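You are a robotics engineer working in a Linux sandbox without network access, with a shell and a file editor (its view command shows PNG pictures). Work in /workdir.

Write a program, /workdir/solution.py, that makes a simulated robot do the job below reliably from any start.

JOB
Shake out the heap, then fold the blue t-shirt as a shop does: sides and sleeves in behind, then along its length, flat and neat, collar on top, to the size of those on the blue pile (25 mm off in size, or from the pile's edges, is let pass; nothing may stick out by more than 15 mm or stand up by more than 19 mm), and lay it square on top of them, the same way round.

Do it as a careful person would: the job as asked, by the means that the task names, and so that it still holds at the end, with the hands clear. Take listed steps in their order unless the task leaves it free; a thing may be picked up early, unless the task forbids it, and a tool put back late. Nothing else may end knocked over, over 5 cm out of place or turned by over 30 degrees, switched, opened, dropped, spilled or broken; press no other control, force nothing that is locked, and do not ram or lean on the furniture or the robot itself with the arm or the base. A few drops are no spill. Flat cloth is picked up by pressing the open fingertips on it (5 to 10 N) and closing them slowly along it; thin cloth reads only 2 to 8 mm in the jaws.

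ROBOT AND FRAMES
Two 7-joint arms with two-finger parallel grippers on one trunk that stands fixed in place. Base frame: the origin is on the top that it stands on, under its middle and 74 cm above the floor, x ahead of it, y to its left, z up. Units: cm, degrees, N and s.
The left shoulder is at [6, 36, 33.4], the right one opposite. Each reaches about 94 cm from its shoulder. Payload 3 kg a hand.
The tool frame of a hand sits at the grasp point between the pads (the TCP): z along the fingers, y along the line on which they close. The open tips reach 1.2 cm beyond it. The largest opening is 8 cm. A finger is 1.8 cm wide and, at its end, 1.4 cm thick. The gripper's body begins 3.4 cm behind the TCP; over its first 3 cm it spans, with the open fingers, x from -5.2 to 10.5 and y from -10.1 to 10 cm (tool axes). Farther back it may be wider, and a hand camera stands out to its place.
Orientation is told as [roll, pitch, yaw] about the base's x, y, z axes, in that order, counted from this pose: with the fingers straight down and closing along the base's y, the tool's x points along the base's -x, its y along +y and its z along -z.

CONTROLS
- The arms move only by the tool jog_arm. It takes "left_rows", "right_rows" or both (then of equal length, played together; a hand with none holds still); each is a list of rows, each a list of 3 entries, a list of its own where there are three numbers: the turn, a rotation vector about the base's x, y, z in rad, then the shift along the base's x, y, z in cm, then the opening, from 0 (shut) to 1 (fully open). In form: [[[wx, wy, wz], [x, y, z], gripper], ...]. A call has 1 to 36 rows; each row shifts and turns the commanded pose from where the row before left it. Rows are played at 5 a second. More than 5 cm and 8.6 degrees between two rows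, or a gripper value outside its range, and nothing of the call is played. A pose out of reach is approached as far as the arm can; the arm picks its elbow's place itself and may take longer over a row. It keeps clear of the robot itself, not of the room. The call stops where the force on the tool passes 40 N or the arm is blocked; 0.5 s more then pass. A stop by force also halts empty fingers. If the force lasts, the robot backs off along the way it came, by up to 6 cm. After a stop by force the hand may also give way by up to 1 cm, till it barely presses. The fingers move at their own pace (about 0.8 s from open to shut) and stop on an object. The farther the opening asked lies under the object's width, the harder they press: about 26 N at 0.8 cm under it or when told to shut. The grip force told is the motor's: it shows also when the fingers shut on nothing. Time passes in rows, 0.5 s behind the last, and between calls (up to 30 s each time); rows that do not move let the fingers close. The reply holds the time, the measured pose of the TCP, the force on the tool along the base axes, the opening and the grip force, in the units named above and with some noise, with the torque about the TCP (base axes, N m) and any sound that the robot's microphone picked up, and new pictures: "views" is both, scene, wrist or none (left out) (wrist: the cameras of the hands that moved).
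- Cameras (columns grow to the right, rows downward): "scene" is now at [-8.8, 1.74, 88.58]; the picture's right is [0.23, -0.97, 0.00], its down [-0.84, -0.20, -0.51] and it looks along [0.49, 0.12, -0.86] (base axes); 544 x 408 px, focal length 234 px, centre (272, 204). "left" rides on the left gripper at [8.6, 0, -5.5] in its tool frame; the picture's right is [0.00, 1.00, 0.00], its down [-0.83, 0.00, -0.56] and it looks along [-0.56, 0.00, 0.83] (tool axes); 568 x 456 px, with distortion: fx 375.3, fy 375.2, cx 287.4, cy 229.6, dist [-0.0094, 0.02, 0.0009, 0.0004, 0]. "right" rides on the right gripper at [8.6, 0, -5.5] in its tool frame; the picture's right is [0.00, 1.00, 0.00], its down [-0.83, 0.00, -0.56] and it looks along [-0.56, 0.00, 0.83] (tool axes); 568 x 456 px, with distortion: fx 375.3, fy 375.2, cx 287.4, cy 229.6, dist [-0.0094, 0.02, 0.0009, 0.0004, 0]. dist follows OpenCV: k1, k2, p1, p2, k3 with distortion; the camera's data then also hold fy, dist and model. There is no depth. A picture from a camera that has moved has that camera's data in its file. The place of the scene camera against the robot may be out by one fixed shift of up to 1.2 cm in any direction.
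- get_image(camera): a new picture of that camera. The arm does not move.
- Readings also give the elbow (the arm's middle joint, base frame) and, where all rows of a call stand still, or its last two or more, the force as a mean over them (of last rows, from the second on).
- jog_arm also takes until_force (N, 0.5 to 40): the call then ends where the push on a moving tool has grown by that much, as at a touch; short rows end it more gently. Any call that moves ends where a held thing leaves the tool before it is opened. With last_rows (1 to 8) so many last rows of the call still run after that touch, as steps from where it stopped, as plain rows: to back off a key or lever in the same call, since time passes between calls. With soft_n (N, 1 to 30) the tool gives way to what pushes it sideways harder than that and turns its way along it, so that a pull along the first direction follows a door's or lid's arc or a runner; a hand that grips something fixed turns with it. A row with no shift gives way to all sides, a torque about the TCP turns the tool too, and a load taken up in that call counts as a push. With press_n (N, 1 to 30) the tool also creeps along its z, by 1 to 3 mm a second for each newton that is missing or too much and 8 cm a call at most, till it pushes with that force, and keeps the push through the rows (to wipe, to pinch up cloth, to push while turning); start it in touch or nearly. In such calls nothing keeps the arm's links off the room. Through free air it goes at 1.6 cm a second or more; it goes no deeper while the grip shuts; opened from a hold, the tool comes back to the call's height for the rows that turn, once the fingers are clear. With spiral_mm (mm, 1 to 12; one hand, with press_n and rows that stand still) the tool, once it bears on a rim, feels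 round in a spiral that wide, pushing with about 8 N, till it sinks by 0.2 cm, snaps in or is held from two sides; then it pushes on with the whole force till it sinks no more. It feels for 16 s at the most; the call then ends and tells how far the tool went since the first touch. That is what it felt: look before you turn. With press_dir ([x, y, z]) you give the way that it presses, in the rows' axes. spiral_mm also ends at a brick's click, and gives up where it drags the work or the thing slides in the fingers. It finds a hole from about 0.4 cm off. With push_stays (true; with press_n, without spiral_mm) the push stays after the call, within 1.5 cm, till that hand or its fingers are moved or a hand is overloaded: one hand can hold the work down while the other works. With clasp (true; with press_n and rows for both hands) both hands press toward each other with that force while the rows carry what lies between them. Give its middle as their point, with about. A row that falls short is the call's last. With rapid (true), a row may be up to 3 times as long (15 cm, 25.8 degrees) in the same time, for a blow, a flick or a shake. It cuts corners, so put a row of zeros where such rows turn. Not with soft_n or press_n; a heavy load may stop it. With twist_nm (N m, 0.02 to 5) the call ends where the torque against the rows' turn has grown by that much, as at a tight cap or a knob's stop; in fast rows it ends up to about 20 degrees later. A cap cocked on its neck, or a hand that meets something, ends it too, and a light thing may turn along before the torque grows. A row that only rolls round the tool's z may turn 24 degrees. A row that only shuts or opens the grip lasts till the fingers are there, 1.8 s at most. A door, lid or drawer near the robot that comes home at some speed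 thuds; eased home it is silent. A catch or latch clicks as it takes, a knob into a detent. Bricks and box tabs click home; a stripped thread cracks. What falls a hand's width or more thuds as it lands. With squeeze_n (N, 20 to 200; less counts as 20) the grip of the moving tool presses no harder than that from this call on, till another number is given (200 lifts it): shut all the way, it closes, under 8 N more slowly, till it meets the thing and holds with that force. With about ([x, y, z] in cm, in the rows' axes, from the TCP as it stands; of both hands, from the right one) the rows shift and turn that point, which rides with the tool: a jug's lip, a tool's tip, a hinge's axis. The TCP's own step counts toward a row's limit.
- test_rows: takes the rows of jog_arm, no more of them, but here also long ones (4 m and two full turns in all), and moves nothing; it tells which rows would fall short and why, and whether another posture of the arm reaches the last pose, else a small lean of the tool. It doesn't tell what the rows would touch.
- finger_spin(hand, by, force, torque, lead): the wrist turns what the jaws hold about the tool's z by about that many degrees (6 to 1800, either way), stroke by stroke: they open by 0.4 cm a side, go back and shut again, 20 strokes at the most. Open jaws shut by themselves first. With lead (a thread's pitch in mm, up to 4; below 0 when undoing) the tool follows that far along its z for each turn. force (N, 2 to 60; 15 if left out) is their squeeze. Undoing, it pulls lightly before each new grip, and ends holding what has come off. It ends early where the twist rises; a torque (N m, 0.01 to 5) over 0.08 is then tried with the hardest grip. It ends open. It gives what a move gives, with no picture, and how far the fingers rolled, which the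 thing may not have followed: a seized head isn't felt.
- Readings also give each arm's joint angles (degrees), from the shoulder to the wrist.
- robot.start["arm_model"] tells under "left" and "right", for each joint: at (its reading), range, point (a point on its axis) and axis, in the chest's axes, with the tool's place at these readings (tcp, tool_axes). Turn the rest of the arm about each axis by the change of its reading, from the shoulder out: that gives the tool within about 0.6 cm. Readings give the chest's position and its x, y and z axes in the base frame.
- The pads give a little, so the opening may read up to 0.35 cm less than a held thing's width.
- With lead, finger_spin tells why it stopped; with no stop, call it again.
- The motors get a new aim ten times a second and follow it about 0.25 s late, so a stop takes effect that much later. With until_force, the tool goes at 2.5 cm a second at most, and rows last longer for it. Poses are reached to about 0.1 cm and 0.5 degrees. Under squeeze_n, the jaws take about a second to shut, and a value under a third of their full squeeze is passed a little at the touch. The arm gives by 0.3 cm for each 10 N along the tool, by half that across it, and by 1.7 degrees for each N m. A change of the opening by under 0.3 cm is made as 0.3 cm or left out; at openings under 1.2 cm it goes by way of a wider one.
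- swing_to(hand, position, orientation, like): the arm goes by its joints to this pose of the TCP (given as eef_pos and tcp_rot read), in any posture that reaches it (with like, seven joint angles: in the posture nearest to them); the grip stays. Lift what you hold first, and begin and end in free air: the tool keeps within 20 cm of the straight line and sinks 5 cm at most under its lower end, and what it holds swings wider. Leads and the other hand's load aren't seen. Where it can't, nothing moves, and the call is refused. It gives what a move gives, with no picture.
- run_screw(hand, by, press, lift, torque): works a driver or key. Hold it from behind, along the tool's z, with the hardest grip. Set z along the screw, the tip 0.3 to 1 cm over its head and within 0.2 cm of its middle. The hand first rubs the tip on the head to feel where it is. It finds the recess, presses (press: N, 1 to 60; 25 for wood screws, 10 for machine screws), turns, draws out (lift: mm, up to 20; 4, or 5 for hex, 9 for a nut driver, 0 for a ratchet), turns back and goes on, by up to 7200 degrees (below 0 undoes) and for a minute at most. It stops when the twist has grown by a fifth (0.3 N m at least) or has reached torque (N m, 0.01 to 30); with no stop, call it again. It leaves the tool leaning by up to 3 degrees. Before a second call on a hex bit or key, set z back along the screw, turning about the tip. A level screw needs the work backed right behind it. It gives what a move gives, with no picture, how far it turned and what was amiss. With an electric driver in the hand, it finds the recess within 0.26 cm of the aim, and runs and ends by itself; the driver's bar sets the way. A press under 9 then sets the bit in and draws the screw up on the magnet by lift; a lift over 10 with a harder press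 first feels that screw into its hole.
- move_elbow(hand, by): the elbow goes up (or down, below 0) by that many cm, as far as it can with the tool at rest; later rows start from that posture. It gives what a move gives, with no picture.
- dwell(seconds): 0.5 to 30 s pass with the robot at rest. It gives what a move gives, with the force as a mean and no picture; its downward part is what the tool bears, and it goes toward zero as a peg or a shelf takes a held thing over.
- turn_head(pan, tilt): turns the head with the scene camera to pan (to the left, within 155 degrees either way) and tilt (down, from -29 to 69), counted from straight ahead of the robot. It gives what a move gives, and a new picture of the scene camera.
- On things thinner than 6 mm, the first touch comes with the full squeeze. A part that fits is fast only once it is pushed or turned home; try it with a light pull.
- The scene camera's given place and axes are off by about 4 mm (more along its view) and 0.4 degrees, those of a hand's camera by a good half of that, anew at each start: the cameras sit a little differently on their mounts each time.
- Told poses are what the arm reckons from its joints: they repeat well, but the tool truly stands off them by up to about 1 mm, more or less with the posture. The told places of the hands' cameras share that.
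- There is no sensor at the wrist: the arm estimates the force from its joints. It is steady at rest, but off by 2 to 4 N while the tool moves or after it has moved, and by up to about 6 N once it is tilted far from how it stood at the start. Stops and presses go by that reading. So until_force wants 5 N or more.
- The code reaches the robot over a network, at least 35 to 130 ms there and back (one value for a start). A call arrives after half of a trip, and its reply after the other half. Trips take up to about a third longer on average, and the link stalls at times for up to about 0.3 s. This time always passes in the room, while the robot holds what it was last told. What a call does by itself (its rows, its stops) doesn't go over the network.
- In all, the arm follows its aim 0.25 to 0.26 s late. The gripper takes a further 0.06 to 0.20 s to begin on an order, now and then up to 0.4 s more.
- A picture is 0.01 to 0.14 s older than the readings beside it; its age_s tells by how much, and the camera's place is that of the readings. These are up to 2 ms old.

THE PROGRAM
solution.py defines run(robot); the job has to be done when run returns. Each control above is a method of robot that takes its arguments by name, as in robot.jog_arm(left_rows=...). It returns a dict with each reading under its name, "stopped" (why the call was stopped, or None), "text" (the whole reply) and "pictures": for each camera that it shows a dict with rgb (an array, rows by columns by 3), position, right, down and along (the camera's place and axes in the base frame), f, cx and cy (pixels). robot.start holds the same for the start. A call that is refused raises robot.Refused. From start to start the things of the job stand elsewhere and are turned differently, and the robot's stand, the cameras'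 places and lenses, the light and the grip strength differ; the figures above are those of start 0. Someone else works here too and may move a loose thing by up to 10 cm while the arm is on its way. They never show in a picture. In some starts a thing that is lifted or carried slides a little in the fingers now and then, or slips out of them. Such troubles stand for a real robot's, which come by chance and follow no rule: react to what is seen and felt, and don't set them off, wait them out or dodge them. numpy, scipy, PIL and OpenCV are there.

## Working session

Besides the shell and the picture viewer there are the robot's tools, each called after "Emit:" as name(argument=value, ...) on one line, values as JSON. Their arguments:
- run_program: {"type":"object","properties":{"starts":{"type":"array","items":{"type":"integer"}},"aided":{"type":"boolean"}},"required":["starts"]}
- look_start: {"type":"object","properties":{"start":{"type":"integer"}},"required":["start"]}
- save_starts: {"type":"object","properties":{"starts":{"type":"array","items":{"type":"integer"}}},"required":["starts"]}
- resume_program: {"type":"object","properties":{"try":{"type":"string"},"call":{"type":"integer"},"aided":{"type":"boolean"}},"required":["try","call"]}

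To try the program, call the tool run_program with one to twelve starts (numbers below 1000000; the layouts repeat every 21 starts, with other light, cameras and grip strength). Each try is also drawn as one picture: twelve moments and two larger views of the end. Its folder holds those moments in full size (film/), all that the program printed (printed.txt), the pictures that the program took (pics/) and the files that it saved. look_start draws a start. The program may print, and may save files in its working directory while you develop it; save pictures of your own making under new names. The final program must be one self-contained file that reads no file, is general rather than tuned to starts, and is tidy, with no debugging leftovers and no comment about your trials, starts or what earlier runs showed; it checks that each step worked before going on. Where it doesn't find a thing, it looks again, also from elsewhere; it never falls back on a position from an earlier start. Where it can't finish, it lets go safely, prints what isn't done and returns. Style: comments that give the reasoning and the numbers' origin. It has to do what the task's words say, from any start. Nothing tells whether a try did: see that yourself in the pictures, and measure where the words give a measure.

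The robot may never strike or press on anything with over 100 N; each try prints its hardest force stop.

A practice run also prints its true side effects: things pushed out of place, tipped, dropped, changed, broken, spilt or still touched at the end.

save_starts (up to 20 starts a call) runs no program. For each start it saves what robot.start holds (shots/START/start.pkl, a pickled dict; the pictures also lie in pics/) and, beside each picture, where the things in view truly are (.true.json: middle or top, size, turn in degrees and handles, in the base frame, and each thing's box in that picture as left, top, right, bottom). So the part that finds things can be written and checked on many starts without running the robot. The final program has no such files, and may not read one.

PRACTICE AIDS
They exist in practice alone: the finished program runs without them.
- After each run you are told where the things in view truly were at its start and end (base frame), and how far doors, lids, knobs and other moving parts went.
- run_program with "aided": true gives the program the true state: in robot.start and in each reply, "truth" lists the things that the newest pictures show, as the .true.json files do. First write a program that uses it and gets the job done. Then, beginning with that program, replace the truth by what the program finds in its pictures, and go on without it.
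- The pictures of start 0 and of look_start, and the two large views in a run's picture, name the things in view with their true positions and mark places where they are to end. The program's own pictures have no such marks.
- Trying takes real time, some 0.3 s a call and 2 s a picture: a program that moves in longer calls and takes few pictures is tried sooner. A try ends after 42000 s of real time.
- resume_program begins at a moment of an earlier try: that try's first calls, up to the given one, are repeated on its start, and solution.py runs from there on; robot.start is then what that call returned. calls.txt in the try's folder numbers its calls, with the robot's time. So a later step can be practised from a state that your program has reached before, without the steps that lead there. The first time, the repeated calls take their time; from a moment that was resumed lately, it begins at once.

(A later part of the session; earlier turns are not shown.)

View /tmp/m.png

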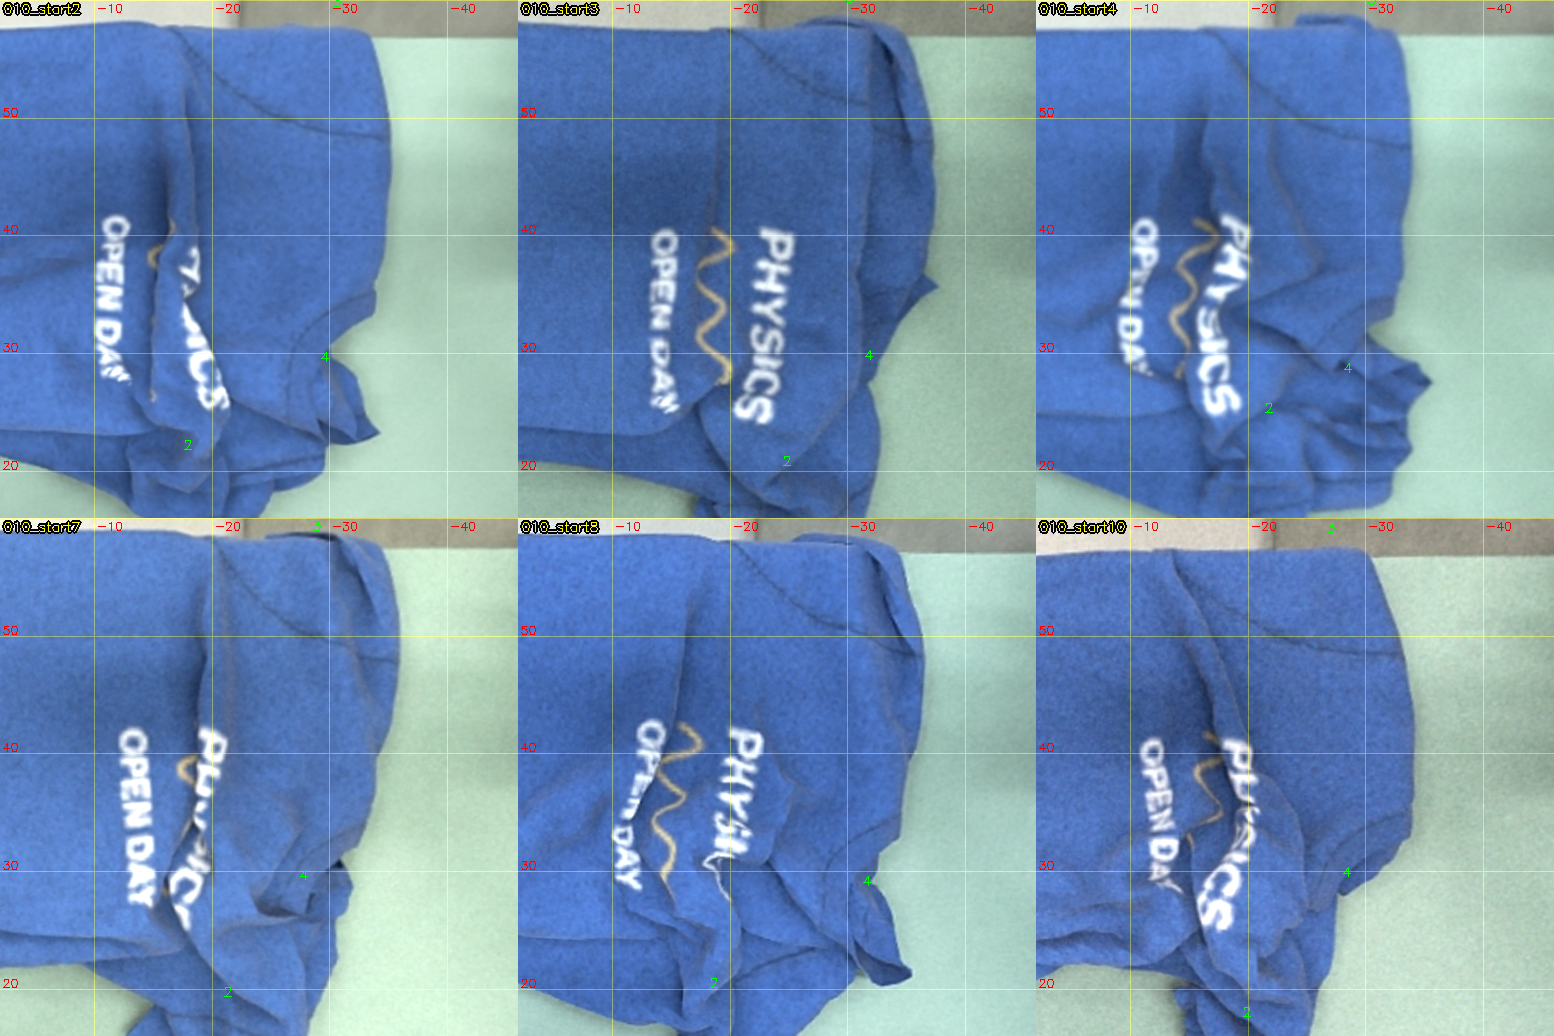

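```bash
cd /workdir && ls && cat lib3.py
```

```text
dry7.py
exp3.py
exp4.py
exp5.py
exp6.py
exp7.py
kin.py
lg
lib0.py
lib1.py
lib2.py
lib3.py
log.txt
mock.py
montage.py
ov.py
picks.py
pics
runs
shots
solution.py
start0
util.py
import numpy as np, cv2, time
from scipy import ndimage as ndi
from scipy.spatial.transform import Rotation as Rot
R0=np.diag([-1.,1.,-1.])
SG={'left':1,'right':-1}; OTHER={'left':'right','right':'left'}
def rpy(r,p,y): return Rot.from_euler('xyz',[r,p,y],degrees=True).as_matrix()@R0
def to_rpy(R): return Rot.from_matrix(R@R0.T).as_euler('xyz',degrees=True)
def tool(yaw,tx=0,ty=0): return Rot.from_rotvec(np.radians([ty,-tx,0])).as_matrix()@rpy(0,0,yaw)
def near_yaw(yaw,ref): return (yaw-ref+90)%180-90+ref
def rod(w):
    return cv2.Rodrigues(np.asarray(w,float))[0]
def logr(R):
    return cv2.Rodrigues(R)[0].ravel()
class Arm:
    def __init__(s,start,h):
        m=start['arm_model'][h]; c=np.array(start['chest position']); s.h=h
        s.at=np.array(m['at']); s.rng=np.array(m['range']); s.pt=np.array(m['point'])+c
        s.ax=np.array(m['axis']); s.ax/=np.linalg.norm(s.ax,axis=1)[:,None]
        s.tcp=np.array(m['tcp'])+c; s.R=np.array(m['tool_axes']).T
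    def fk(s,q):
        R=np.eye(3); t=np.zeros(3); P=np.empty((7,3)); A=np.empty((7,3)); d=np.radians(q-s.at)
        for i in range(7):
            P[i]=R@s.pt[i]+t; A[i]=R@s.ax[i]
            Q=rod(A[i]*d[i]); R=Q@R; t=Q@(t-P[i])+P[i]
        return R@s.tcp+t,R@s.R,P,A
    def step(s,q,p,R,swivel=0.0):
        x,Q,P,A=s.fk(q)
        e=np.r_[(p-x)/100,logr(R@Q.T)*0.3]; n=np.linalg.norm(e)
        r=(x-P)/100
        J=np.vstack([(A[:,[1,2,0]]*r[:,[2,0,1]]-A[:,[2,0,1]]*r[:,[1,2,0]]).T,A.T*0.3])
        d=J.T@np.linalg.solve(J@J.T+(1e-4+0.5*n*n)*np.eye(6),e)
        if swivel:
            k=np.linalg.svd(J)[2][-1]; v=np.cross(A[:3],P[3]-P[:3]).T@k[:3]
            d+=k*np.radians(swivel)*np.sign(v@np.cross(P[4]-P[0],P[3]-P[0]))
        d*=min(1,0.3/(np.abs(d).max()+1e-9))
        return np.clip(q+np.degrees(d),s.rng[:,0],s.rng[:,1]),P,n*100
    def room(s,q,P):
        return min(P[3,0]+11,P[3,1]+40,P[4:,1].min()+46,np.hypot(*P[3,:2])-18,(np.minimum(q-s.rng[:,0],s.rng[:,1]-q).min()-2)/2,(60-abs(s.swivel(P)))/5)
    def swivel(s,P):
        u=P[4]-P[0]; u/=np.linalg.norm(u); side=np.cross([0,0,1],u); side/=np.linalg.norm(side); e=P[3]-P[0]
        return np.degrees(np.arctan2(e@side,e@np.cross(u,side)))
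    def follow(s,q,poses):
        """how many of the poses the arm passes with room to spare, and the least room on that way"""
        least=99; allow=min(0,s.room(q,s.fk(q)[2])-0.3)
        for n,(p,R,_) in enumerate(poses):
            for _ in range(4): q,P,e=s.step(q,p,R)
            room=s.room(q,P)
            if room<allow or e>1.5: return n,least
            least=min(least,room)
        return len(poses),least
    def swivelled(s,q,by):
        p,R,_,_=s.fk(q)
        for _ in range(int(abs(by)//8)): q=s.step(q,p,R,8*np.sign(by))[0]
        for _ in range(3): q=s.step(q,p,R)[0]
        return q
    def upright(s,q):
        """the elbow-up posture with the tool where it is"""
        p,R,P,_=s.fk(q); d=P[4]-P[0]; D=np.linalg.norm(d)
        rise=np.degrees(np.arcsin(d[2]/D)+np.arccos(np.clip((32.7**2+D*D-39.3**2)/(2*32.7*D),-1,1)))
        best=None
        for q7 in (q[6],q[6]+60,q[6]-60):
            k=np.array([-SG[s.h]*np.degrees(np.arctan2(d[1],d[0])),90-rise-14.6,0,q[3],0,60,q7]); k=np.clip(k,s.rng[:,0],s.rng[:,1])
            for _ in range(25): k,_,e=s.step(k,p,R)
            if e<0.05: return k
        return q
    def eased(s,p,R):
        """R, leant along the line from the shoulder by the least that keeps the arm neither folded up nor stretched out"""
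        S=s.pt[1]; out=np.r_[(p-S)[:2],0]; out/=np.linalg.norm(out); axis=np.cross(out,[0,0,1])
        t=np.radians(np.arange(-70,71,2.0))[:,None]; z=R[:,2]
        z=z*np.cos(t)+np.cross(axis,z)*np.sin(t)+axis*(axis@z)*(1-np.cos(t))
        n=np.cross(axis,z); n/=np.linalg.norm(n,axis=1)[:,None]
        d=p-21*z-8.8*n-S; D=np.linalg.norm(d,axis=1)
        rise=np.arcsin(d[:,2]/D)+np.arccos(np.clip((32.7**2+D*D-39.3**2)/(2*32.7*D),-1,1))
        E=S[:2]+32.7*np.cos(rise)[:,None]*d[:,:2]/np.linalg.norm(d[:,:2],axis=1)[:,None]
        lack=np.maximum.reduce([D-67,27-D,-8-E[:,0],-41-E[:,1],0*D])
        return rod(axis*t[np.argmin(lack+0.5*np.abs(t[:,0])),0])@R
class Failed(Exception): pass
class Bot:
    def __init__(s,robot):
        s.r=robot; s.st=robot.start; s.n=0
        s.arm={h:Arm(ARM_START or s.st,h) for h in SG}
        s.grip={h:(1.0 if s.st[h+'_opening']>2.5 else 0.0) for h in SG}
    def pos(s,h): return np.array(s.st[h+'_eef_pos'],float)
    def rot(s,h): return rpy(*s.st[h+'_tcp_rot'])
    def q(s,h): return np.array(s.st[h+'_joint angles'],float)
    def call(s,name,**k):
        t=time.time()
        r=getattr(s.r,name)(**k)
        if 'left_eef_pos' in r: s.st=r
        s.n+=1
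        st=s.st
        log(s.n,name,'t=%.1f real=%.0f'%(st['time'],time.time()-t),*[x for h in SG for x in (h[0].upper(),st[h+'_eef_pos'],np.round(st[h+'_tcp_rot']).astype(int).tolist(),st[h+'_opening'],'F',st[h+'_wrist_force'],'E',np.round(st[h+'_elbow']).astype(int).tolist())],r.get('stopped') or '')
        return r
    def posture(s,h,poses):
        a=s.arm[h]; q=s.q(h); n,room=a.follow(q,poses); high=s.pos(h)[2]>12
        wound=s.grip[h]>0 and high and (abs(q[2])>45 or abs(a.swivel(a.fk(q)[2]))>30)
        if n==len(poses) and not wound: return n
        best=(n+min(room,2)/10-wound*0.5,n,q)
        if high:
            top=a.upright(q)
            for by in (0,16,-16,32,-32,48,-48):
                q2=a.swivelled(top,by)
                if a.room(q2,a.fk(q2)[2])<0 or (s.grip[h]==0 and np.linalg.norm(a.fk((q+q2)/2)[0]-s.pos(h))>4): continue
                n2,r2=a.follow(q2,poses)
                if n2+min(r2,2)/10>best[0]+0.03 and (n2==len(poses) or n<4): best=(n2+min(r2,2)/10,n2,q2)
                if best[0]>=len(poses)+0.2: break
        log('   posture',h,'%d -> %.2f of %d'%(n,best[0],len(poses)),'wound' if wound else '',np.round(q).astype(int),np.round(best[2]).astype(int))
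        if best[2] is not q:
            try: s.call('swing_to',hand=h,position=s.pos(h).tolist(),orientation=s.st[h+'_tcp_rot'],like=best[2].tolist())
            except s.r.Refused as e: log('   refused',e)
            n=a.follow(s.q(h),poses)[0]
        return n if n==len(poses) else max(n-1,min(n,1))
    def move(s,left=None,right=None,step=4.8,turn=8.4,least=1,views='none',ease=True,lenient=False,**k):
        big=3 if k.get('rapid') else 1
        ways={h:(w if isinstance(w,list) else [w]) for h,w in(('left',left),('right',right)) if w is not None}
        poses={h:[] for h in ways}; now={h:(s.pos(h),s.rot(h),s.grip[h]) for h in ways}
        for i in range(len(next(iter(ways.values())))):
            goal={h:tuple(o if v is None else v for v,o in zip(w[i],now[h])) for h,w in ways.items()}
            goal={h:(np.maximum(p,[-99,-999,ZMIN]),R,g) for h,(p,R,g) in goal.items()}
            goal={h:(np.array(p,float),s.arm[h].eased(np.array(p,float),R) if ease and ways[h][i][1] is not None else R,g) for h,(p,R,g) in goal.items()}
            w={h:logr(goal[h][1]@now[h][1].T) for h in ways}
            n=max(least,*[int(np.ceil(max(np.linalg.norm(goal[h][0]-now[h][0])/step,np.degrees(np.linalg.norm(w[h]))/turn)-1e-6)) for h in ways])
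            for h in ways:
                for j in range(1,n+1):
                    p=now[h][0]+(goal[h][0]-now[h][0])*j/n; R=rod(w[h]*j/n)@now[h][1]
                    poses[h].append((p,s.arm[h].eased(p,R) if ease and j<n else R,goal[h][2]))
            now=goal
        while True:
            n=min(36,*[s.posture(h,poses[h]) for h in ways])
            if n==0: raise Failed('no room for the arm')
            rows={}
            for h in ways:
                p,R=s.pos(h),s.rot(h); rows[h+'_rows']=[]
                for q,Q,g in poses[h][:n]:
                    w=logr(Q@R.T); d=q-p
                    w*=min(1,0.149*big/(np.linalg.norm(w)+1e-9)); d*=min(1,4.99*big/(np.linalg.norm(d)+1e-9))
                    rows[h+'_rows'].append([w.tolist(),d.tolist(),float(g)]); p,R=p+d,rod(w)@R; s.grip[h]=g
                poses[h]=poses[h][n:]
            r=s.call('jog_arm',views='none' if poses[h] and 'until_force' not in k else views,**rows,**k)
            if r['stopped'] and 'until_force' not in k and not lenient: raise Failed(r['stopped'])
            if r['stopped'] or not poses[h]: break
        for h in ways: log('   q',h,np.round(s.q(h)).astype(int).tolist())
        return r
    def pic(s,cam):
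        r=s.r.get_image(camera=cam); s.n+=1; return r['pictures'][cam]
ARM_START=None; ZMIN=-9
LOG=open('log.txt','w')
def log(*a): print(*a,file=LOG,flush=True)
def say(*a): print(*a); log(*a)
def project(c,P):
    P=np.asarray(P,float)-np.asarray(c['position'])
    z=P@np.asarray(c['along']); z=np.where(z<1e-3,1e-3,z)
    x=P@np.asarray(c['right'])/z; y=P@np.asarray(c['down'])/z
    if 'dist' in c:
        k1,k2,p1,p2,k3=c['dist']; r2=np.minimum(x*x+y*y,2.0); g=1+k1*r2+k2*r2**2+k3*r2**3
        x,y=x*g+2*p1*x*y+p2*(r2+2*x*x),y*g+p1*(r2+2*y*y)+2*p2*x*y
    return np.stack([c['cx']+c['f']*x,c['cy']+c.get('fy',c['f'])*y],-1)
def blue(rgb):
    f=cv2.GaussianBlur(rgb.astype(np.float32),(0,0),0.8); r,g,b=f[...,0],f[...,1],f[...,2]
    m=((b-r)/(b+r+12)>0.27)&((b-g)/(b+g+12)>0.12)
    return ndi.binary_fill_holes(m)
RES=0.25
GX,GY=np.meshgrid(np.arange(70,-10,-RES),np.arange(80,-55,-RES),indexing='ij')
def topmask(c,z=0.5):
    uv=project(c,np.stack([GX,GY,GX*0+z],-1)).astype(np.float32)
    return cv2.remap(blue(c['rgb']).astype(np.uint8),uv[...,0],uv[...,1],cv2.INTER_NEAREST)>0
def shirt_pts(c,z=0.5,ymax=37):
    m=topmask(c,z)&(GY<ymax); m=ndi.binary_opening(m,iterations=2)
    l,n=ndi.label(m)
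    if not n: raise Failed('no shirt in view')
    k=1+np.argmax(ndi.sum(m,l,range(1,n+1)))
    return np.stack([GX[l==k],GY[l==k]],1)
def truth(b,show=True):
    for t in b.st.get('truth') or []:
        if 'own_corners' in t:
            if show: log('   truth',t['own_corners'],t['neck'],t['lies_open'],t['top_z'])
            return np.array(t['own_corners']+[t['neck']])

def ray(c,uv):
    d=np.asarray(c['along'])+np.asarray(c['right'])*(uv[0]-c['cx'])/c['f']+np.asarray(c['down'])*(uv[1]-c['cy'])/c['f']
    return np.asarray(c['position']),d
def up(h,tx=0,ty=0): return tool(-SG[h]*90,tx,-SG[h]*ty)
def both(f): return {h:f(h) for h in SG}
def holds(b,hs=SG):
    if not DRY and not all(b.st[h+'_opening']>0.12 for h in hs): raise Failed('empty hand')
DRY=False
FAST=dict(rapid=True,step=9,turn=16)
STARTS={5316: 0, 5567: 1, 6576: 2, 6187: 3, 6064: 4, 6138: 5, 5168: 6, 6096: 7, 5847: 8, 5280: 9, 6496: 10, 5956: 11, 5262: 12, 6441: 13, 6216: 14, 5380: 15, 5102: 16, 6396: 17, 5414: 18, 5636: 19}
def pinch(b,targets,z=1.35,open_=1.0,views='none',hover=7,press=0):
    """targets: {hand:(xy,R)}"""
    b.move(**{h:([*xy,hover],R,open_) for h,(xy,R) in targets.items()},ease=False,**FAST)
    if DRY: return b.move(**{h:(None,None,0) for h in targets},ease=False)
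    b.move(**{h:[([*xy,z+1.2],R,open_),([*xy,z+(0.2 if press else 0)],R,open_)] for h,(xy,R) in targets.items()},ease=False,lenient=True)
    still=lambda g:[[0,0,0],[0,0,0],g]
    if press: r=b.call('jog_arm',**{h+'_rows':[still(open_)]*2+[still(0)] for h in targets},press_n=press,views=views)
    else: r=b.call('jog_arm',**{h+'_rows':[still(0)] for h in targets},views=views)
    if r['stopped']: b.call('jog_arm',**{h+'_rows':[[[0,0,0],[0,0,0.15],0],still(0)] for h in targets},views=views)
    for h in targets: b.grip[h]=0.0
    holds(b,targets)
def shake(b,hs,n=2,a=12,views='none'):
    z=[[0,0,0],[0,0,0],0]
    rows=[[[0,0,0],[0,0,-a],0],z,[[0,0,0],[0,0,a],0],z]*n
    return b.call('jog_arm',**{h+'_rows':rows for h in hs},rapid=True,views=views)
```

```bash
cd /workdir && cat exp7.py && cat exp5.py
```

```text
def print_share(c):
    m=blue(c['rgb']); l,n=ndi.label(ndi.binary_opening(m))
    sizes=ndi.sum(m,l,range(1,n+1)); m=ndi.binary_erosion(l==1+np.argmax(sizes),iterations=2)
    r=c['rgb'][...,0].astype(float)
    return float(np.mean(r[m]>2.0*np.median(r[m])+15))
def corner(P,tip,r=6):
    d=tip-P[np.linalg.norm(P-tip,axis=1)<r].mean(0); return d/np.linalg.norm(d)
def heading(d): return np.degrees(np.arctan2(d[1],d[0]))
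def held(b):
    T=truth(b)
    if T is not None: say('  held',{h:(int(np.argmin(np.linalg.norm(T[:4]-b.pos(h),axis=1))),float(np.linalg.norm(T[:4]-b.pos(h),axis=1).min().round(1))) for h in SG},'t',b.st['time'])
def overview(b):
    b.move(left=[([50,22,30],up('left',-10),1),([43,2,51],tool(-3,-28,-7),1)],right=[([50,-33,22],up('right',-10),1),([50,-38,26],up('right',-10),1)],views='both',**FAST); truth(b)
    return b.st['pictures']['left']
def first(b):
    b.call('turn_head',pan=0,tilt=55)
    b.move(left=([48,12,42],rpy(0,34,0),1),right=([47,-33,36],tool(45),1),views='wrist')
    P=shirt_pts(b.st['pictures']['left'],1.0,ymax=30); c=P.mean(0)
    tip=P[np.argmax(np.linalg.norm(P-c,axis=1))]; d=corner(P,tip,7)
    yaw=near_yaw(heading(d)+90,45); g=tip-2.2*d
    say('first',tip,round(yaw))
    b.move(left=([47,38,40],tool(-90),1),right=([40,-12,28],tool(yaw),1),**FAST)
    b.move(right=([*g,20],tool(yaw),1),**FAST)
    pinch(b,{'right':(g,tool(yaw))},z=1.45,press=b.press)
def tail(b,h='right'):
    s=SG[h]; o=OTHER[h]; p=b.pos(h)
    b.move(**{h:[([max(p[0],36),p[1]*0.7,35],None,0),([46,-s*10,80],tool(-s*90,10,-s*65),0)],o:[(None,None,1),([47,-s*33,36],tool(s*90),1)]},**FAST)
    shake(b,[h],n=2,views='scene'); truth(b); holds(b,[h])
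    b.move(**{h:[([46,s*38,40],tool(-s*90,-10,-s*10),0)],o:[([46,-s*18,30],tool(s*90,0,-s*10),1)]},views='both'); truth(b)
    P=shirt_pts(b.st['pictures'][o],ymax=33); P=P[P[:,0]<56]
    tip=P[np.argmax(-s*P[:,1])]; d=corner(P,tip,7); yaw=near_yaw(heading(d),s*90)
    say('tail',tip,round(yaw))
    pinch(b,{o:(tip-2.2*d,tool(yaw))},views='scene',press=b.press); held(b)
def stretch(b,limit):
    w=b.pos('left')[1]-b.pos('right')[1]
    b.move(**both(lambda h:(b.pos(h)+[0,SG[h]*(limit-w)/2,0],None,0)),until_force=5,step=0.5,ease=False,views='scene')
    holds(b); return b.pos('left')[1]-b.pos('right')[1]
def diagonal(b):
    at=lambda h,x,w,z:[x,-2+SG[h]*w/2,z]
    b.move(**both(lambda h:(at(h,46,62,54),up(h,-15,20),0)),rapid=True,step=7,turn=14)
    w=stretch(b,78); say('diagonal span %.1f'%w); w-=3.0
    b.move(**both(lambda h:(at(h,46,w,54),None,0)))
    shake(b,SG,n=2,a=12,views='scene'); held(b); holds(b)
    b.move(**both(lambda h:[(at(h,26,w-2,48),up(h,-42,10),0),(at(h,27,w-2,42),up(h,-42,10),0),(at(h,42,w-2,22),up(h,-20,10),0),(at(h,53,w-2,3.5 if h=='right' else 9),up(h,0,10),0)]),views='scene'); truth(b); holds(b)
    b.move(right=[(None,None,1),(b.pos('right')+[0,0,10],None,1),([36,0,32],tool(80,-20,-14),1)],views='both',**FAST); T=truth(b)
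    P=shirt_pts(b.st['pictures']['right'],ymax=33); tip=P[np.argmax(P@[-1,0.6])]
    say('apex',tip,T is not None and T[3])
    d=corner(P,tip); yaw=near_yaw(heading(d)+90,45)
    pinch(b,{'right':(tip-2.2*d,tool(yaw))},views='scene',press=b.press); held(b)
LEAD={'left':0,'right':10}
def side_hold(b):
    at=lambda h,w:[48,-4+SG[h]*w/2,60+LEAD[h]]
    b.move(**both(lambda h:(at(h,46),up(h,-10,20),0)),rapid=True,step=7,turn=14)
    w=stretch(b,64); say('side span %.1f'%w); w-=2.5
    b.move(**both(lambda h:(at(h,w),None,0)))
    shake(b,SG,n=2,a=10,views='scene'); held(b); holds(b)
    say('print %.3f'%print_share(b.st['pictures']['scene']))
    return both(lambda h:at(h,w)[1])
def lay_face_up(b,y):
    b.move(**both(lambda h:[([25,y[h],57+LEAD[h]],up(h,-40,10),0),([25,y[h],36+LEAD[h]],up(h,-42,5),0),([25+LEAD[h]*0.5,y[h],29+LEAD[h]*0.5],up(h,-42,5),0),([44+LEAD[h],y[h],10],up(h,-30),0),([52+LEAD[h],y[h],3],up(h,-25),0)]),views='scene'); truth(b); holds(b)
    b.move(**both(lambda h:[(None,None,0.5),(b.pos(h)+[3,0,3],None,0.5),(b.pos(h)+[4,0,12],None,0.5)]))
def fold_line(b,flap=8.5):
    c=overview(b); P=shirt_pts(c,0.3,ymax=32)
    hem_y=np.max(P[(P[:,0]>40)][:,1])
    ys=hem_y-np.arange(6,30,1.0); xs=np.array([P[np.abs(P[:,1]-v)<0.3][:,0].max() for v in ys])
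    k=np.polyfit(ys,xs,1); say('seam',k.round(2),'rms %.2f'%np.std(xs-np.polyval(k,ys)))
    k=np.array([np.clip(k[0],-0.1,0.1),0]); k[1]=np.mean(xs-k[0]*ys)
    u=np.array([k[0],1])/np.hypot(k[0],1); n=np.array([u[1],-u[0]]); o=np.array([k[1],0])-n*flap
    t=(P-o)@u; t=t[np.abs((P-o)@n)<0.6]
    say('line',o+u*t.min(),o+u*t.max(),'length %.1f'%(t.max()-t.min()))
    return {'right':o+u*t.min(),'left':o+u*t.max()},u
def let_go(b,style):
    P=both(b.pos)
    if style==0: way=lambda h:[(None,None,0.35),(P[h]+[2,0,1.5],None,0.35),(P[h]+[5,0,12],None,0.35)]
    else: way=lambda h:[(None,None,0.3),(P[h]+[3,0,0],None,0.3),(P[h]+[6,0,0],None,0.3),(P[h]+[6,0,12],None,0.3)]
    b.move(**both(way),ease=False)
def tuck(b,ends,u,width=27):
    a=heading(u)-90
    pts=both(lambda h:ends[h]-SG[h]*u*1.6)
    b.move(**both(lambda h:([*pts[h],22],tool(-SG[h]*90+a),b.op)),**FAST)
    pinch(b,both(lambda h:(pts[h],tool(-SG[h]*90+a))),open_=b.op,views='both',press=b.press2)
    truth(b); say('line pinch',b.op,b.st['left_opening'],b.st['right_opening'])
    w=np.linalg.norm(pts['left']-pts['right'])+0.5; y=both(lambda h:-7+SG[h]*w/2)
    b.move(**both(lambda h:[([44,y[h],25],up(h,-10),0),([53,y[h],52],up(h),0)]),views='scene'); truth(b); holds(b)
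    xb=54-width; grip=b.op*4
    b.move(**both(lambda h:[([xb+8,y[h],37-grip],up(h,-25),0),([xb-2,y[h],width-grip+1],up(h,-40),0)]),views='scene'); truth(b)
    b.move(**both(lambda h:[([xb+4,y[h],width-7-grip],up(h,-40),0),([xb+width-8-grip,y[h],6],up(h,-30),0),([xb+width-grip+1,y[h],2.8],up(h,-30),0)]),views='scene'); truth(b); holds(b)
    let_go(b,b.style)
def halve(b,length=34.3):
    c=overview(b); P=shirt_pts(c,0.6,ymax=32)
    yf=np.min(P[:,1])+length; xs=P[np.abs(P[:,1]-yf)<1][:,0]
    say('strip y %.1f %.1f'%(P[:,1].min(),P[:,1].max()),'x at',[(float(P[np.abs(P[:,1]-v)<0.5][:,0].min()),float(P[np.abs(P[:,1]-v)<0.5][:,0].max())) for v in (-28,-18,-8,2,12)])
    X={'left':xs.min()+1.6,'right':xs.max()-1.6}; w=X['right']-X['left']; xc=(X['right']+X['left'])/2
    Y={'left':0,'right':180}; V={'left':5,'right':-15}
    b.move(left=([X['left']+3,yf+8,26],tool(0,V['left']-8),b.op),right=([X['right'],yf-22,24],tool(140,-10),b.op),**FAST)
    b.move(right=([X['right'],yf-4,18],tool(180,V['right']),b.op),**FAST)
    pinch(b,both(lambda h:([X[h],yf],tool(Y[h],V[h]))),z=1.6,open_=b.op,views='both',press=b.press2)
    truth(b); say('middle pinch',b.st['left_opening'],b.st['right_opening'],'w %.1f'%w)
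    def at(h,x,y,z,a,lean=0,out=12):
        r=w/2*-SG[h]; d=np.array([np.cos(np.radians(a)),np.sin(np.radians(a))])
        return ([*(np.array([x,y])+r*d),z],tool(Y[h]+a,lean+SG[h]*out*d[0],SG[h]*out*d[1]),0)
    b.move(**both(lambda h:at(h,xc+2,yf,37,0,-8)),views='scene'); truth(b); holds(b)
    b.move(**both(lambda h:[at(h,xc+2,yf,38,-a,-8-a/5) for a in (22,45,68,90)]),views='scene'); truth(b)
    return at
def lay_packet(b,at,y,x0,z0):
    grip=b.op*4
    b.move(**both(lambda h:at(h,40,y,z0+38,-90,-25)),views='scene'); truth(b)
    b.move(**both(lambda h:[at(h,x0+2,y,z0+36,-90,-40),at(h,x0+2,y,z0+31-grip,-90,-40),at(h,x0+25-grip,y,z0+8,-90,-30,6),at(h,x0+35-grip,y,z0+3,-90,-30,0)]),views='scene'); truth(b); holds(b)
    let_go(b,b.style)
def run(robot):
    b=Bot(robot)
    b.var=v=STARTS.get(int(round(b.pos('left')[0]*100)),0)
    b.press=0; b.press2=6*(v%2); b.op=(0.45,0.7,1.0)[v%3]; b.style=v//6%2
    say('variant',b.press,b.press2,b.op,b.style)
    try:
        first(b); tail(b); diagonal(b)
        lay_face_up(b,side_hold(b))
        tuck(b,*fold_line(b))
        at=halve(b)
        lay_packet(b,at,0,22,0)
        overview(b)
    except Failed as e: say('FAILED',e)
FAST=dict(rapid=True,step=9,turn=16)
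def up(h,tx=0,ty=0): return tool(-SG[h]*90,tx,-SG[h]*ty)
def chk(b,name,goal):
    e={h:round(float(np.linalg.norm(b.pos(h)-goal[h])),1) for h in goal}
    say(name,e,b.st['stopped'] or '', '' if max(e.values())<0.5 else b.st['text'][:300])
def go(b,name,way,**k):
    b.move(**way,**k); chk(b,name,{h:np.array((w[-1] if isinstance(w,list) else w)[0]) for h,w in way.items()})
def things(b):
    for t in b.st.get('truth') or []:
        if 'own_corners' not in t: say('   ',t)
def piletest(b):
    b.move(left=([45,55,45],rpy(0,34,0),1),right=([45,-25,40],tool(90),1),views='both'); things(b)
    T=[t for t in b.st['truth'] if 'board' in t['name']]
    c=b.st['pictures']['left']; m=topmask(c,4.7)&(GY>30)
    P=np.stack([GX[m],GY[m]],1).astype(np.float32); (cx,cy),(w,l),a=cv2.minAreaRect(P); a=(a+45)%90-45
    say('pile',cx,cy,w,l,a); u=np.array([np.cos(np.radians(a)),np.sin(np.radians(a))]); v=np.array([-u[1],u[0]]); c0=np.array([cx,cy])+u*1.2
    R=tool(-90+a,20*-v[0],20*-v[1])
    p=c0+v*17.5
    b.move(left=[([*p,15],R,1),([*p,1.9],R,1)],views='scene')
    b.move(left=([*(p-v*6),1.9],R,1),until_force=12,step=1,views='scene'); things(b); say(b.st['text'][:700])
    if b.st['stopped']: return
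    R=tool(-90,0,-20); q=np.array([39,41+14.5])
    b.move(left=([*q,1.9],R,1),step=1.5,views='scene'); things(b)
    b.move(left=[([*(q+[0,3]),1.9],R,1),([*(q+[0,3]),15],R,1),([47,41,45],rpy(0,34,0),1)],views='both'); things(b)
    R=tool(-90,0,20); q=np.array([39,41-18.])
    b.move(left=[([*q,15],R,1),([*q,1.9],R,1)],views='scene')
    R=tool(-90+a,20*v[0],20*v[1]); p=c0-v*14.5
    b.move(left=([*p,1.9],R,1),step=1.5,views='scene'); things(b)
    b.move(left=[([*(p-3*v),1.9],R,1),([*(p-3*v),15],R,1),([45,55,45],rpy(0,34,0),1)],views='both'); things(b)
def paths(b):
    b.call('turn_head',pan=0,tilt=55)
    Z=16
    for d in (1,-1):
      for hem in SG:
        y={h:-4+SG[h]*(31 if h==hem else 21) for h in SG}; lead={h:0 if h==hem else 6 for h in SG}
        x0=39-d*13; xs=39+d*13
        go(b,'C0 %d %s'%(d,hem),{h:([x0,y[h],50+lead[h]],up(h,0,10),0) for h in SG})
        go(b,'C1',{h:([x0,y[h],20+lead[h]],up(h,0,0),0) for h in SG})
        if d<0: go(b,'C2',{h:([xs+d*lead[h]*0.7,y[h],8],up(h,0,-15),0) for h in SG})
      y={h:-4+SG[h]*30 for h in SG}; xb=40.5-d*13.5
      go(b,'E0',{h:([xb+d*22,y[h],52],up(h),0) for h in SG})
      go(b,'E1',{h:([xb-d*2,y[h],28],up(h),0) for h in SG})
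      go(b,'E2',{h:([xb+d*27,y[h],Z if d>0 else 8],up(h,-25*d,-10),0) for h in SG})
    for yr in (22,28,34,40):
        for x in (28,24,20):
            for lean in (0,-35):
                go(b,'pre',{'right':([40,yr,42],up('right',0,20),0),'left':([40,yr+25,42],up('left'),0)})
                go(b,'G %d %d %d'%(yr,x,lean),{'right':([x,yr,38],up('right',lean,20),0),'left':([x,yr+25,38],up('left',lean,-10),0)},views='scene' if lean else 'none')
        go(b,'G end %d'%yr,{'right':([54,yr,10],up('right',-15,45),0),'left':([54,yr+25,10],up('left',-25),0)},views='scene')
def run(robot):
    b=Bot(robot)
    var=int(round(b.pos('left')[0]*100))
    if var==6187: return paths(b)
    piletest(b)
```

```bash
cd /workdir && cat ov.py util.py montage.py lg && ls runs && ls runs/010_start8 runs/010_start8/pics && cat dry7.py && nproc && free -g
```

```text
import sys
from util import *; from picks import *; from montage import montage
def overviews(r):
    out=[]
    for f in pics(r,'left'):
        c=load(f)
        if c['position'][2]>56 and abs(c['position'][1])<12 and c['along'][2]<-0.9: out.append(c)
    return out
def mark(im,T,xr,yr,res):
    for k,p in enumerate(T): cv2.putText(im,str(k),(int((yr[1]-p[1])/res)-4,int((xr[1]-p[0])/res)+4),0,0.45,(0,255,0),1)
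def truths(r):
    C=calls(r); return [t for n,l,t in C if t is not None and re.search(r'L \[4[23]\.\d+, [12]\.\d+, 5[01]\.',l)]
if __name__=='__main__':
    run=sys.argv[1]; ims=[]; lab=[]
    for s in sys.argv[2:]:
        r='%s_start%s'%(run,s); O=overviews(r); TT=truths(r)
        for k in range(3):
            if k<len(O):
                xr,yr=(12,62),(-46,30); im=top(O[k],xr,yr,res=0.14,z=0.3)
                if k<len(TT): mark(im,TT[k],xr,yr,0.14)
                im=np.clip(im*1.25,0,255).astype(np.uint8)
            else: im=np.zeros((357,543,3),np.uint8)
            ims.append(im); lab.append('%s'%s)
    montage(ims,'/tmp/m.png',3,543,lab)
import numpy as np, cv2, json, pickle
def project(c,P):
    P=np.asarray(P,float)-np.asarray(c['position'])
    z=P@np.asarray(c['along']); z=np.where(z<1e-3,1e-3,z)
    x=P@np.asarray(c['right'])/z; y=P@np.asarray(c['down'])/z
    if 'dist' in c:
        k1,k2,p1,p2,k3=c['dist']; r2=np.minimum(x*x+y*y,2.0); g=1+k1*r2+k2*r2**2+k3*r2**3
        x,y=x*g+2*p1*x*y+p2*(r2+2*x*x),y*g+p1*(r2+2*y*y)+2*p2*x*y
    return np.stack([c['cx']+c['f']*x,c['cy']+c.get('fy',c['f'])*y],-1)
def top(c,xr=(-40,70),yr=(-70,110),res=0.2,z=0,grid=True):
    xs=np.arange(xr[1],xr[0],-res); ys=np.arange(yr[1],yr[0],-res)
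    X,Y=np.meshgrid(xs,ys,indexing='ij')
    uv=project(c,np.stack([X,Y,X*0+z],-1)).astype(np.float32)
    im=cv2.remap(np.ascontiguousarray(c['rgb'][...,::-1]),uv[...,0],uv[...,1],cv2.INTER_CUBIC)
    if grid:
        ov=im.copy()
        for x in range(-100,150,10):
            r=int(round((xr[1]-x)/res)); cv2.line(ov,(0,r),(im.shape[1],r),(0,255,255),1); cv2.putText(im,str(x),(2,r-2),0,0.4,(0,0,255),1);cv2.putText(ov,str(x),(2,r-2),0,0.4,(0,0,255),1)
        for y in range(-150,150,10):
            r=int(round((yr[1]-y)/res)); cv2.line(ov,(r,0),(r,im.shape[0]),(0,255,255),1); cv2.putText(im,str(y),(r+2,12),0,0.4,(0,0,255),1);cv2.putText(ov,str(y),(r+2,12),0,0.4,(0,0,255),1)
        im=cv2.addWeighted(im,0.75,ov,0.25,0)
    return im
def load(p):
    c=json.load(open(p[:-4]+'.json')); c['rgb']=cv2.imread(p)[...,::-1].copy(); return c
import sys,cv2,numpy as np
def montage(files,out,cols=4,w=400,labels=None):
    ims=[]
    for i,f in enumerate(files):
        im=cv2.imread(f) if isinstance(f,str) else f
        if im is None: im=np.zeros((408,544,3),np.uint8)
        im=cv2.resize(im,(w,int(round(im.shape[0]*w/im.shape[1]))),interpolation=cv2.INTER_AREA if im.shape[1]>w else cv2.INTER_CUBIC)
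        t=labels[i] if labels else (f.replace('runs/','').replace('pics/','').replace('.png','') if isinstance(f,str) else '')
        cv2.putText(im,t,(3,13),0,0.45,(0,0,0),3); cv2.putText(im,t,(3,13),0,0.45,(0,255,255),1); ims.append(im)
    H=max(i.shape[0] for i in ims); ims=[np.pad(i,((0,H-i.shape[0]),(0,0),(0,0))) for i in ims]
    while len(ims)%cols: ims.append(ims[0]*0)
    cv2.imwrite(out,np.vstack([np.hstack(ims[i:i+cols]) for i in range(0,len(ims),cols)]))
if __name__=='__main__': montage(sys.argv[3:],'/tmp/m.png',int(sys.argv[1]),int(sys.argv[2]))
#!/bin/bash
grep -v "   q " runs/$1/log.txt | sed -E 's/ E \[[^]]*\]//g; s/, /,/g' | cut -c1-${2:-200}
002_start1
003_start0
004_start0
004_start1
005_start0
005_start1
005_start10
005_start2
005_start3
005_start4
005_start6
005_start9
006_start0
006_start11
006_start3
007_start0
007_start1
007_start10
007_start13
007_start18
007_start2
007_start3
007_start4
007_start5
007_start6
007_start7
007_start9
008_start0
008_start1
008_start2
008_start3
009_start0
009_start1
009_start10
009_start11
009_start2
009_start3
009_start4
009_start5
009_start6
009_start7
009_start8
009_start9
010_start0
010_start1
010_start10
010_start11
010_start2
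010_start3
010_start4
010_start5
010_start6
010_start7
010_start8
010_start9
runs/010_start8:
calls.txt
film
film.png
log.txt
pics
printed.txt
solution.py

runs/010_start8/pics:
000_left.json
000_left.png
000_right.json
000_right.png
000_scene.json
000_scene.png
001_scene.json
001_scene.png
002_left.json
002_left.png
002_right.json
002_right.png
011_scene.json
011_scene.png
012_left.json
012_left.png
012_right.json
012_right.png
012_scene.json
012_scene.png
015_scene.json
015_scene.png
019_scene.json
019_scene.png
021_scene.json
021_scene.png
023_scene.json
023_scene.png
024_right.json
024_right.png
024_scene.json
024_scene.png
027_scene.json
027_scene.png
029_scene.json
029_scene.png
031_scene.json
031_scene.png
033_scene.json
033_scene.png
035_left.json
035_left.png
035_right.json
035_right.png
035_scene.json
035_scene.png
039_left.json
039_left.png
039_right.json
039_right.png
039_scene.json
039_scene.png
040_scene.json
040_scene.png
041_scene.json
041_scene.png
042_scene.json
042_scene.png
044_left.json
044_left.png
044_right.json
044_right.png
044_scene.json
044_scene.png
050_left.json
050_left.png
050_right.json
050_right.png
050_scene.json
050_scene.png
051_scene.json
051_scene.png
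052_scene.json
052_scene.png
053_scene.json
053_scene.png
054_scene.json
054_scene.png
056_left.json
056_left.png
056_right.json
056_right.png
056_scene.json
056_scene.png
def blob(x0,x1,y0,y1):
    X,Y=np.meshgrid(np.arange(x0,x1,.25),np.arange(y0,y1,.25)); return np.stack([X.ravel(),Y.ravel()],1)
def run(robot):
    global DRY,ZMIN,shirt_pts
    DRY=True; ZMIN=11.5
    b=Bot(robot); v=STARTS.get(int(round(b.pos('left')[0]*100)),0)
    b.press=b.press2=0; b.op=0.7; b.style=0
    Q=[blob(25,52,-38,23),blob(27,54,-38,23)]; shirt_pts=lambda *a,**k:Q.pop(0)
    b.call('turn_head',pan=0,tilt=55)
    try:
        b.move(**both(lambda h:([44,-4+SG[h]*27,60+LEAD[h]],up(h,0,20),0)))
        lay_face_up(b,{'left':23,'right':-31})
        tuck(b,*fold_line(b))
        at=halve(b)
        y,x0=((0,22),(40,20),(40,26),(46,20))[v%4]; say('lay at',y,x0)
        lay_packet(b,at,y,x0,4.7)
        overview(b)
    except Failed as e: say('FAILED',e)
2
               total        used        free      shared  buff/cache   available
Mem:               3           0           3           0           0           3
Swap:              0           0           0
```

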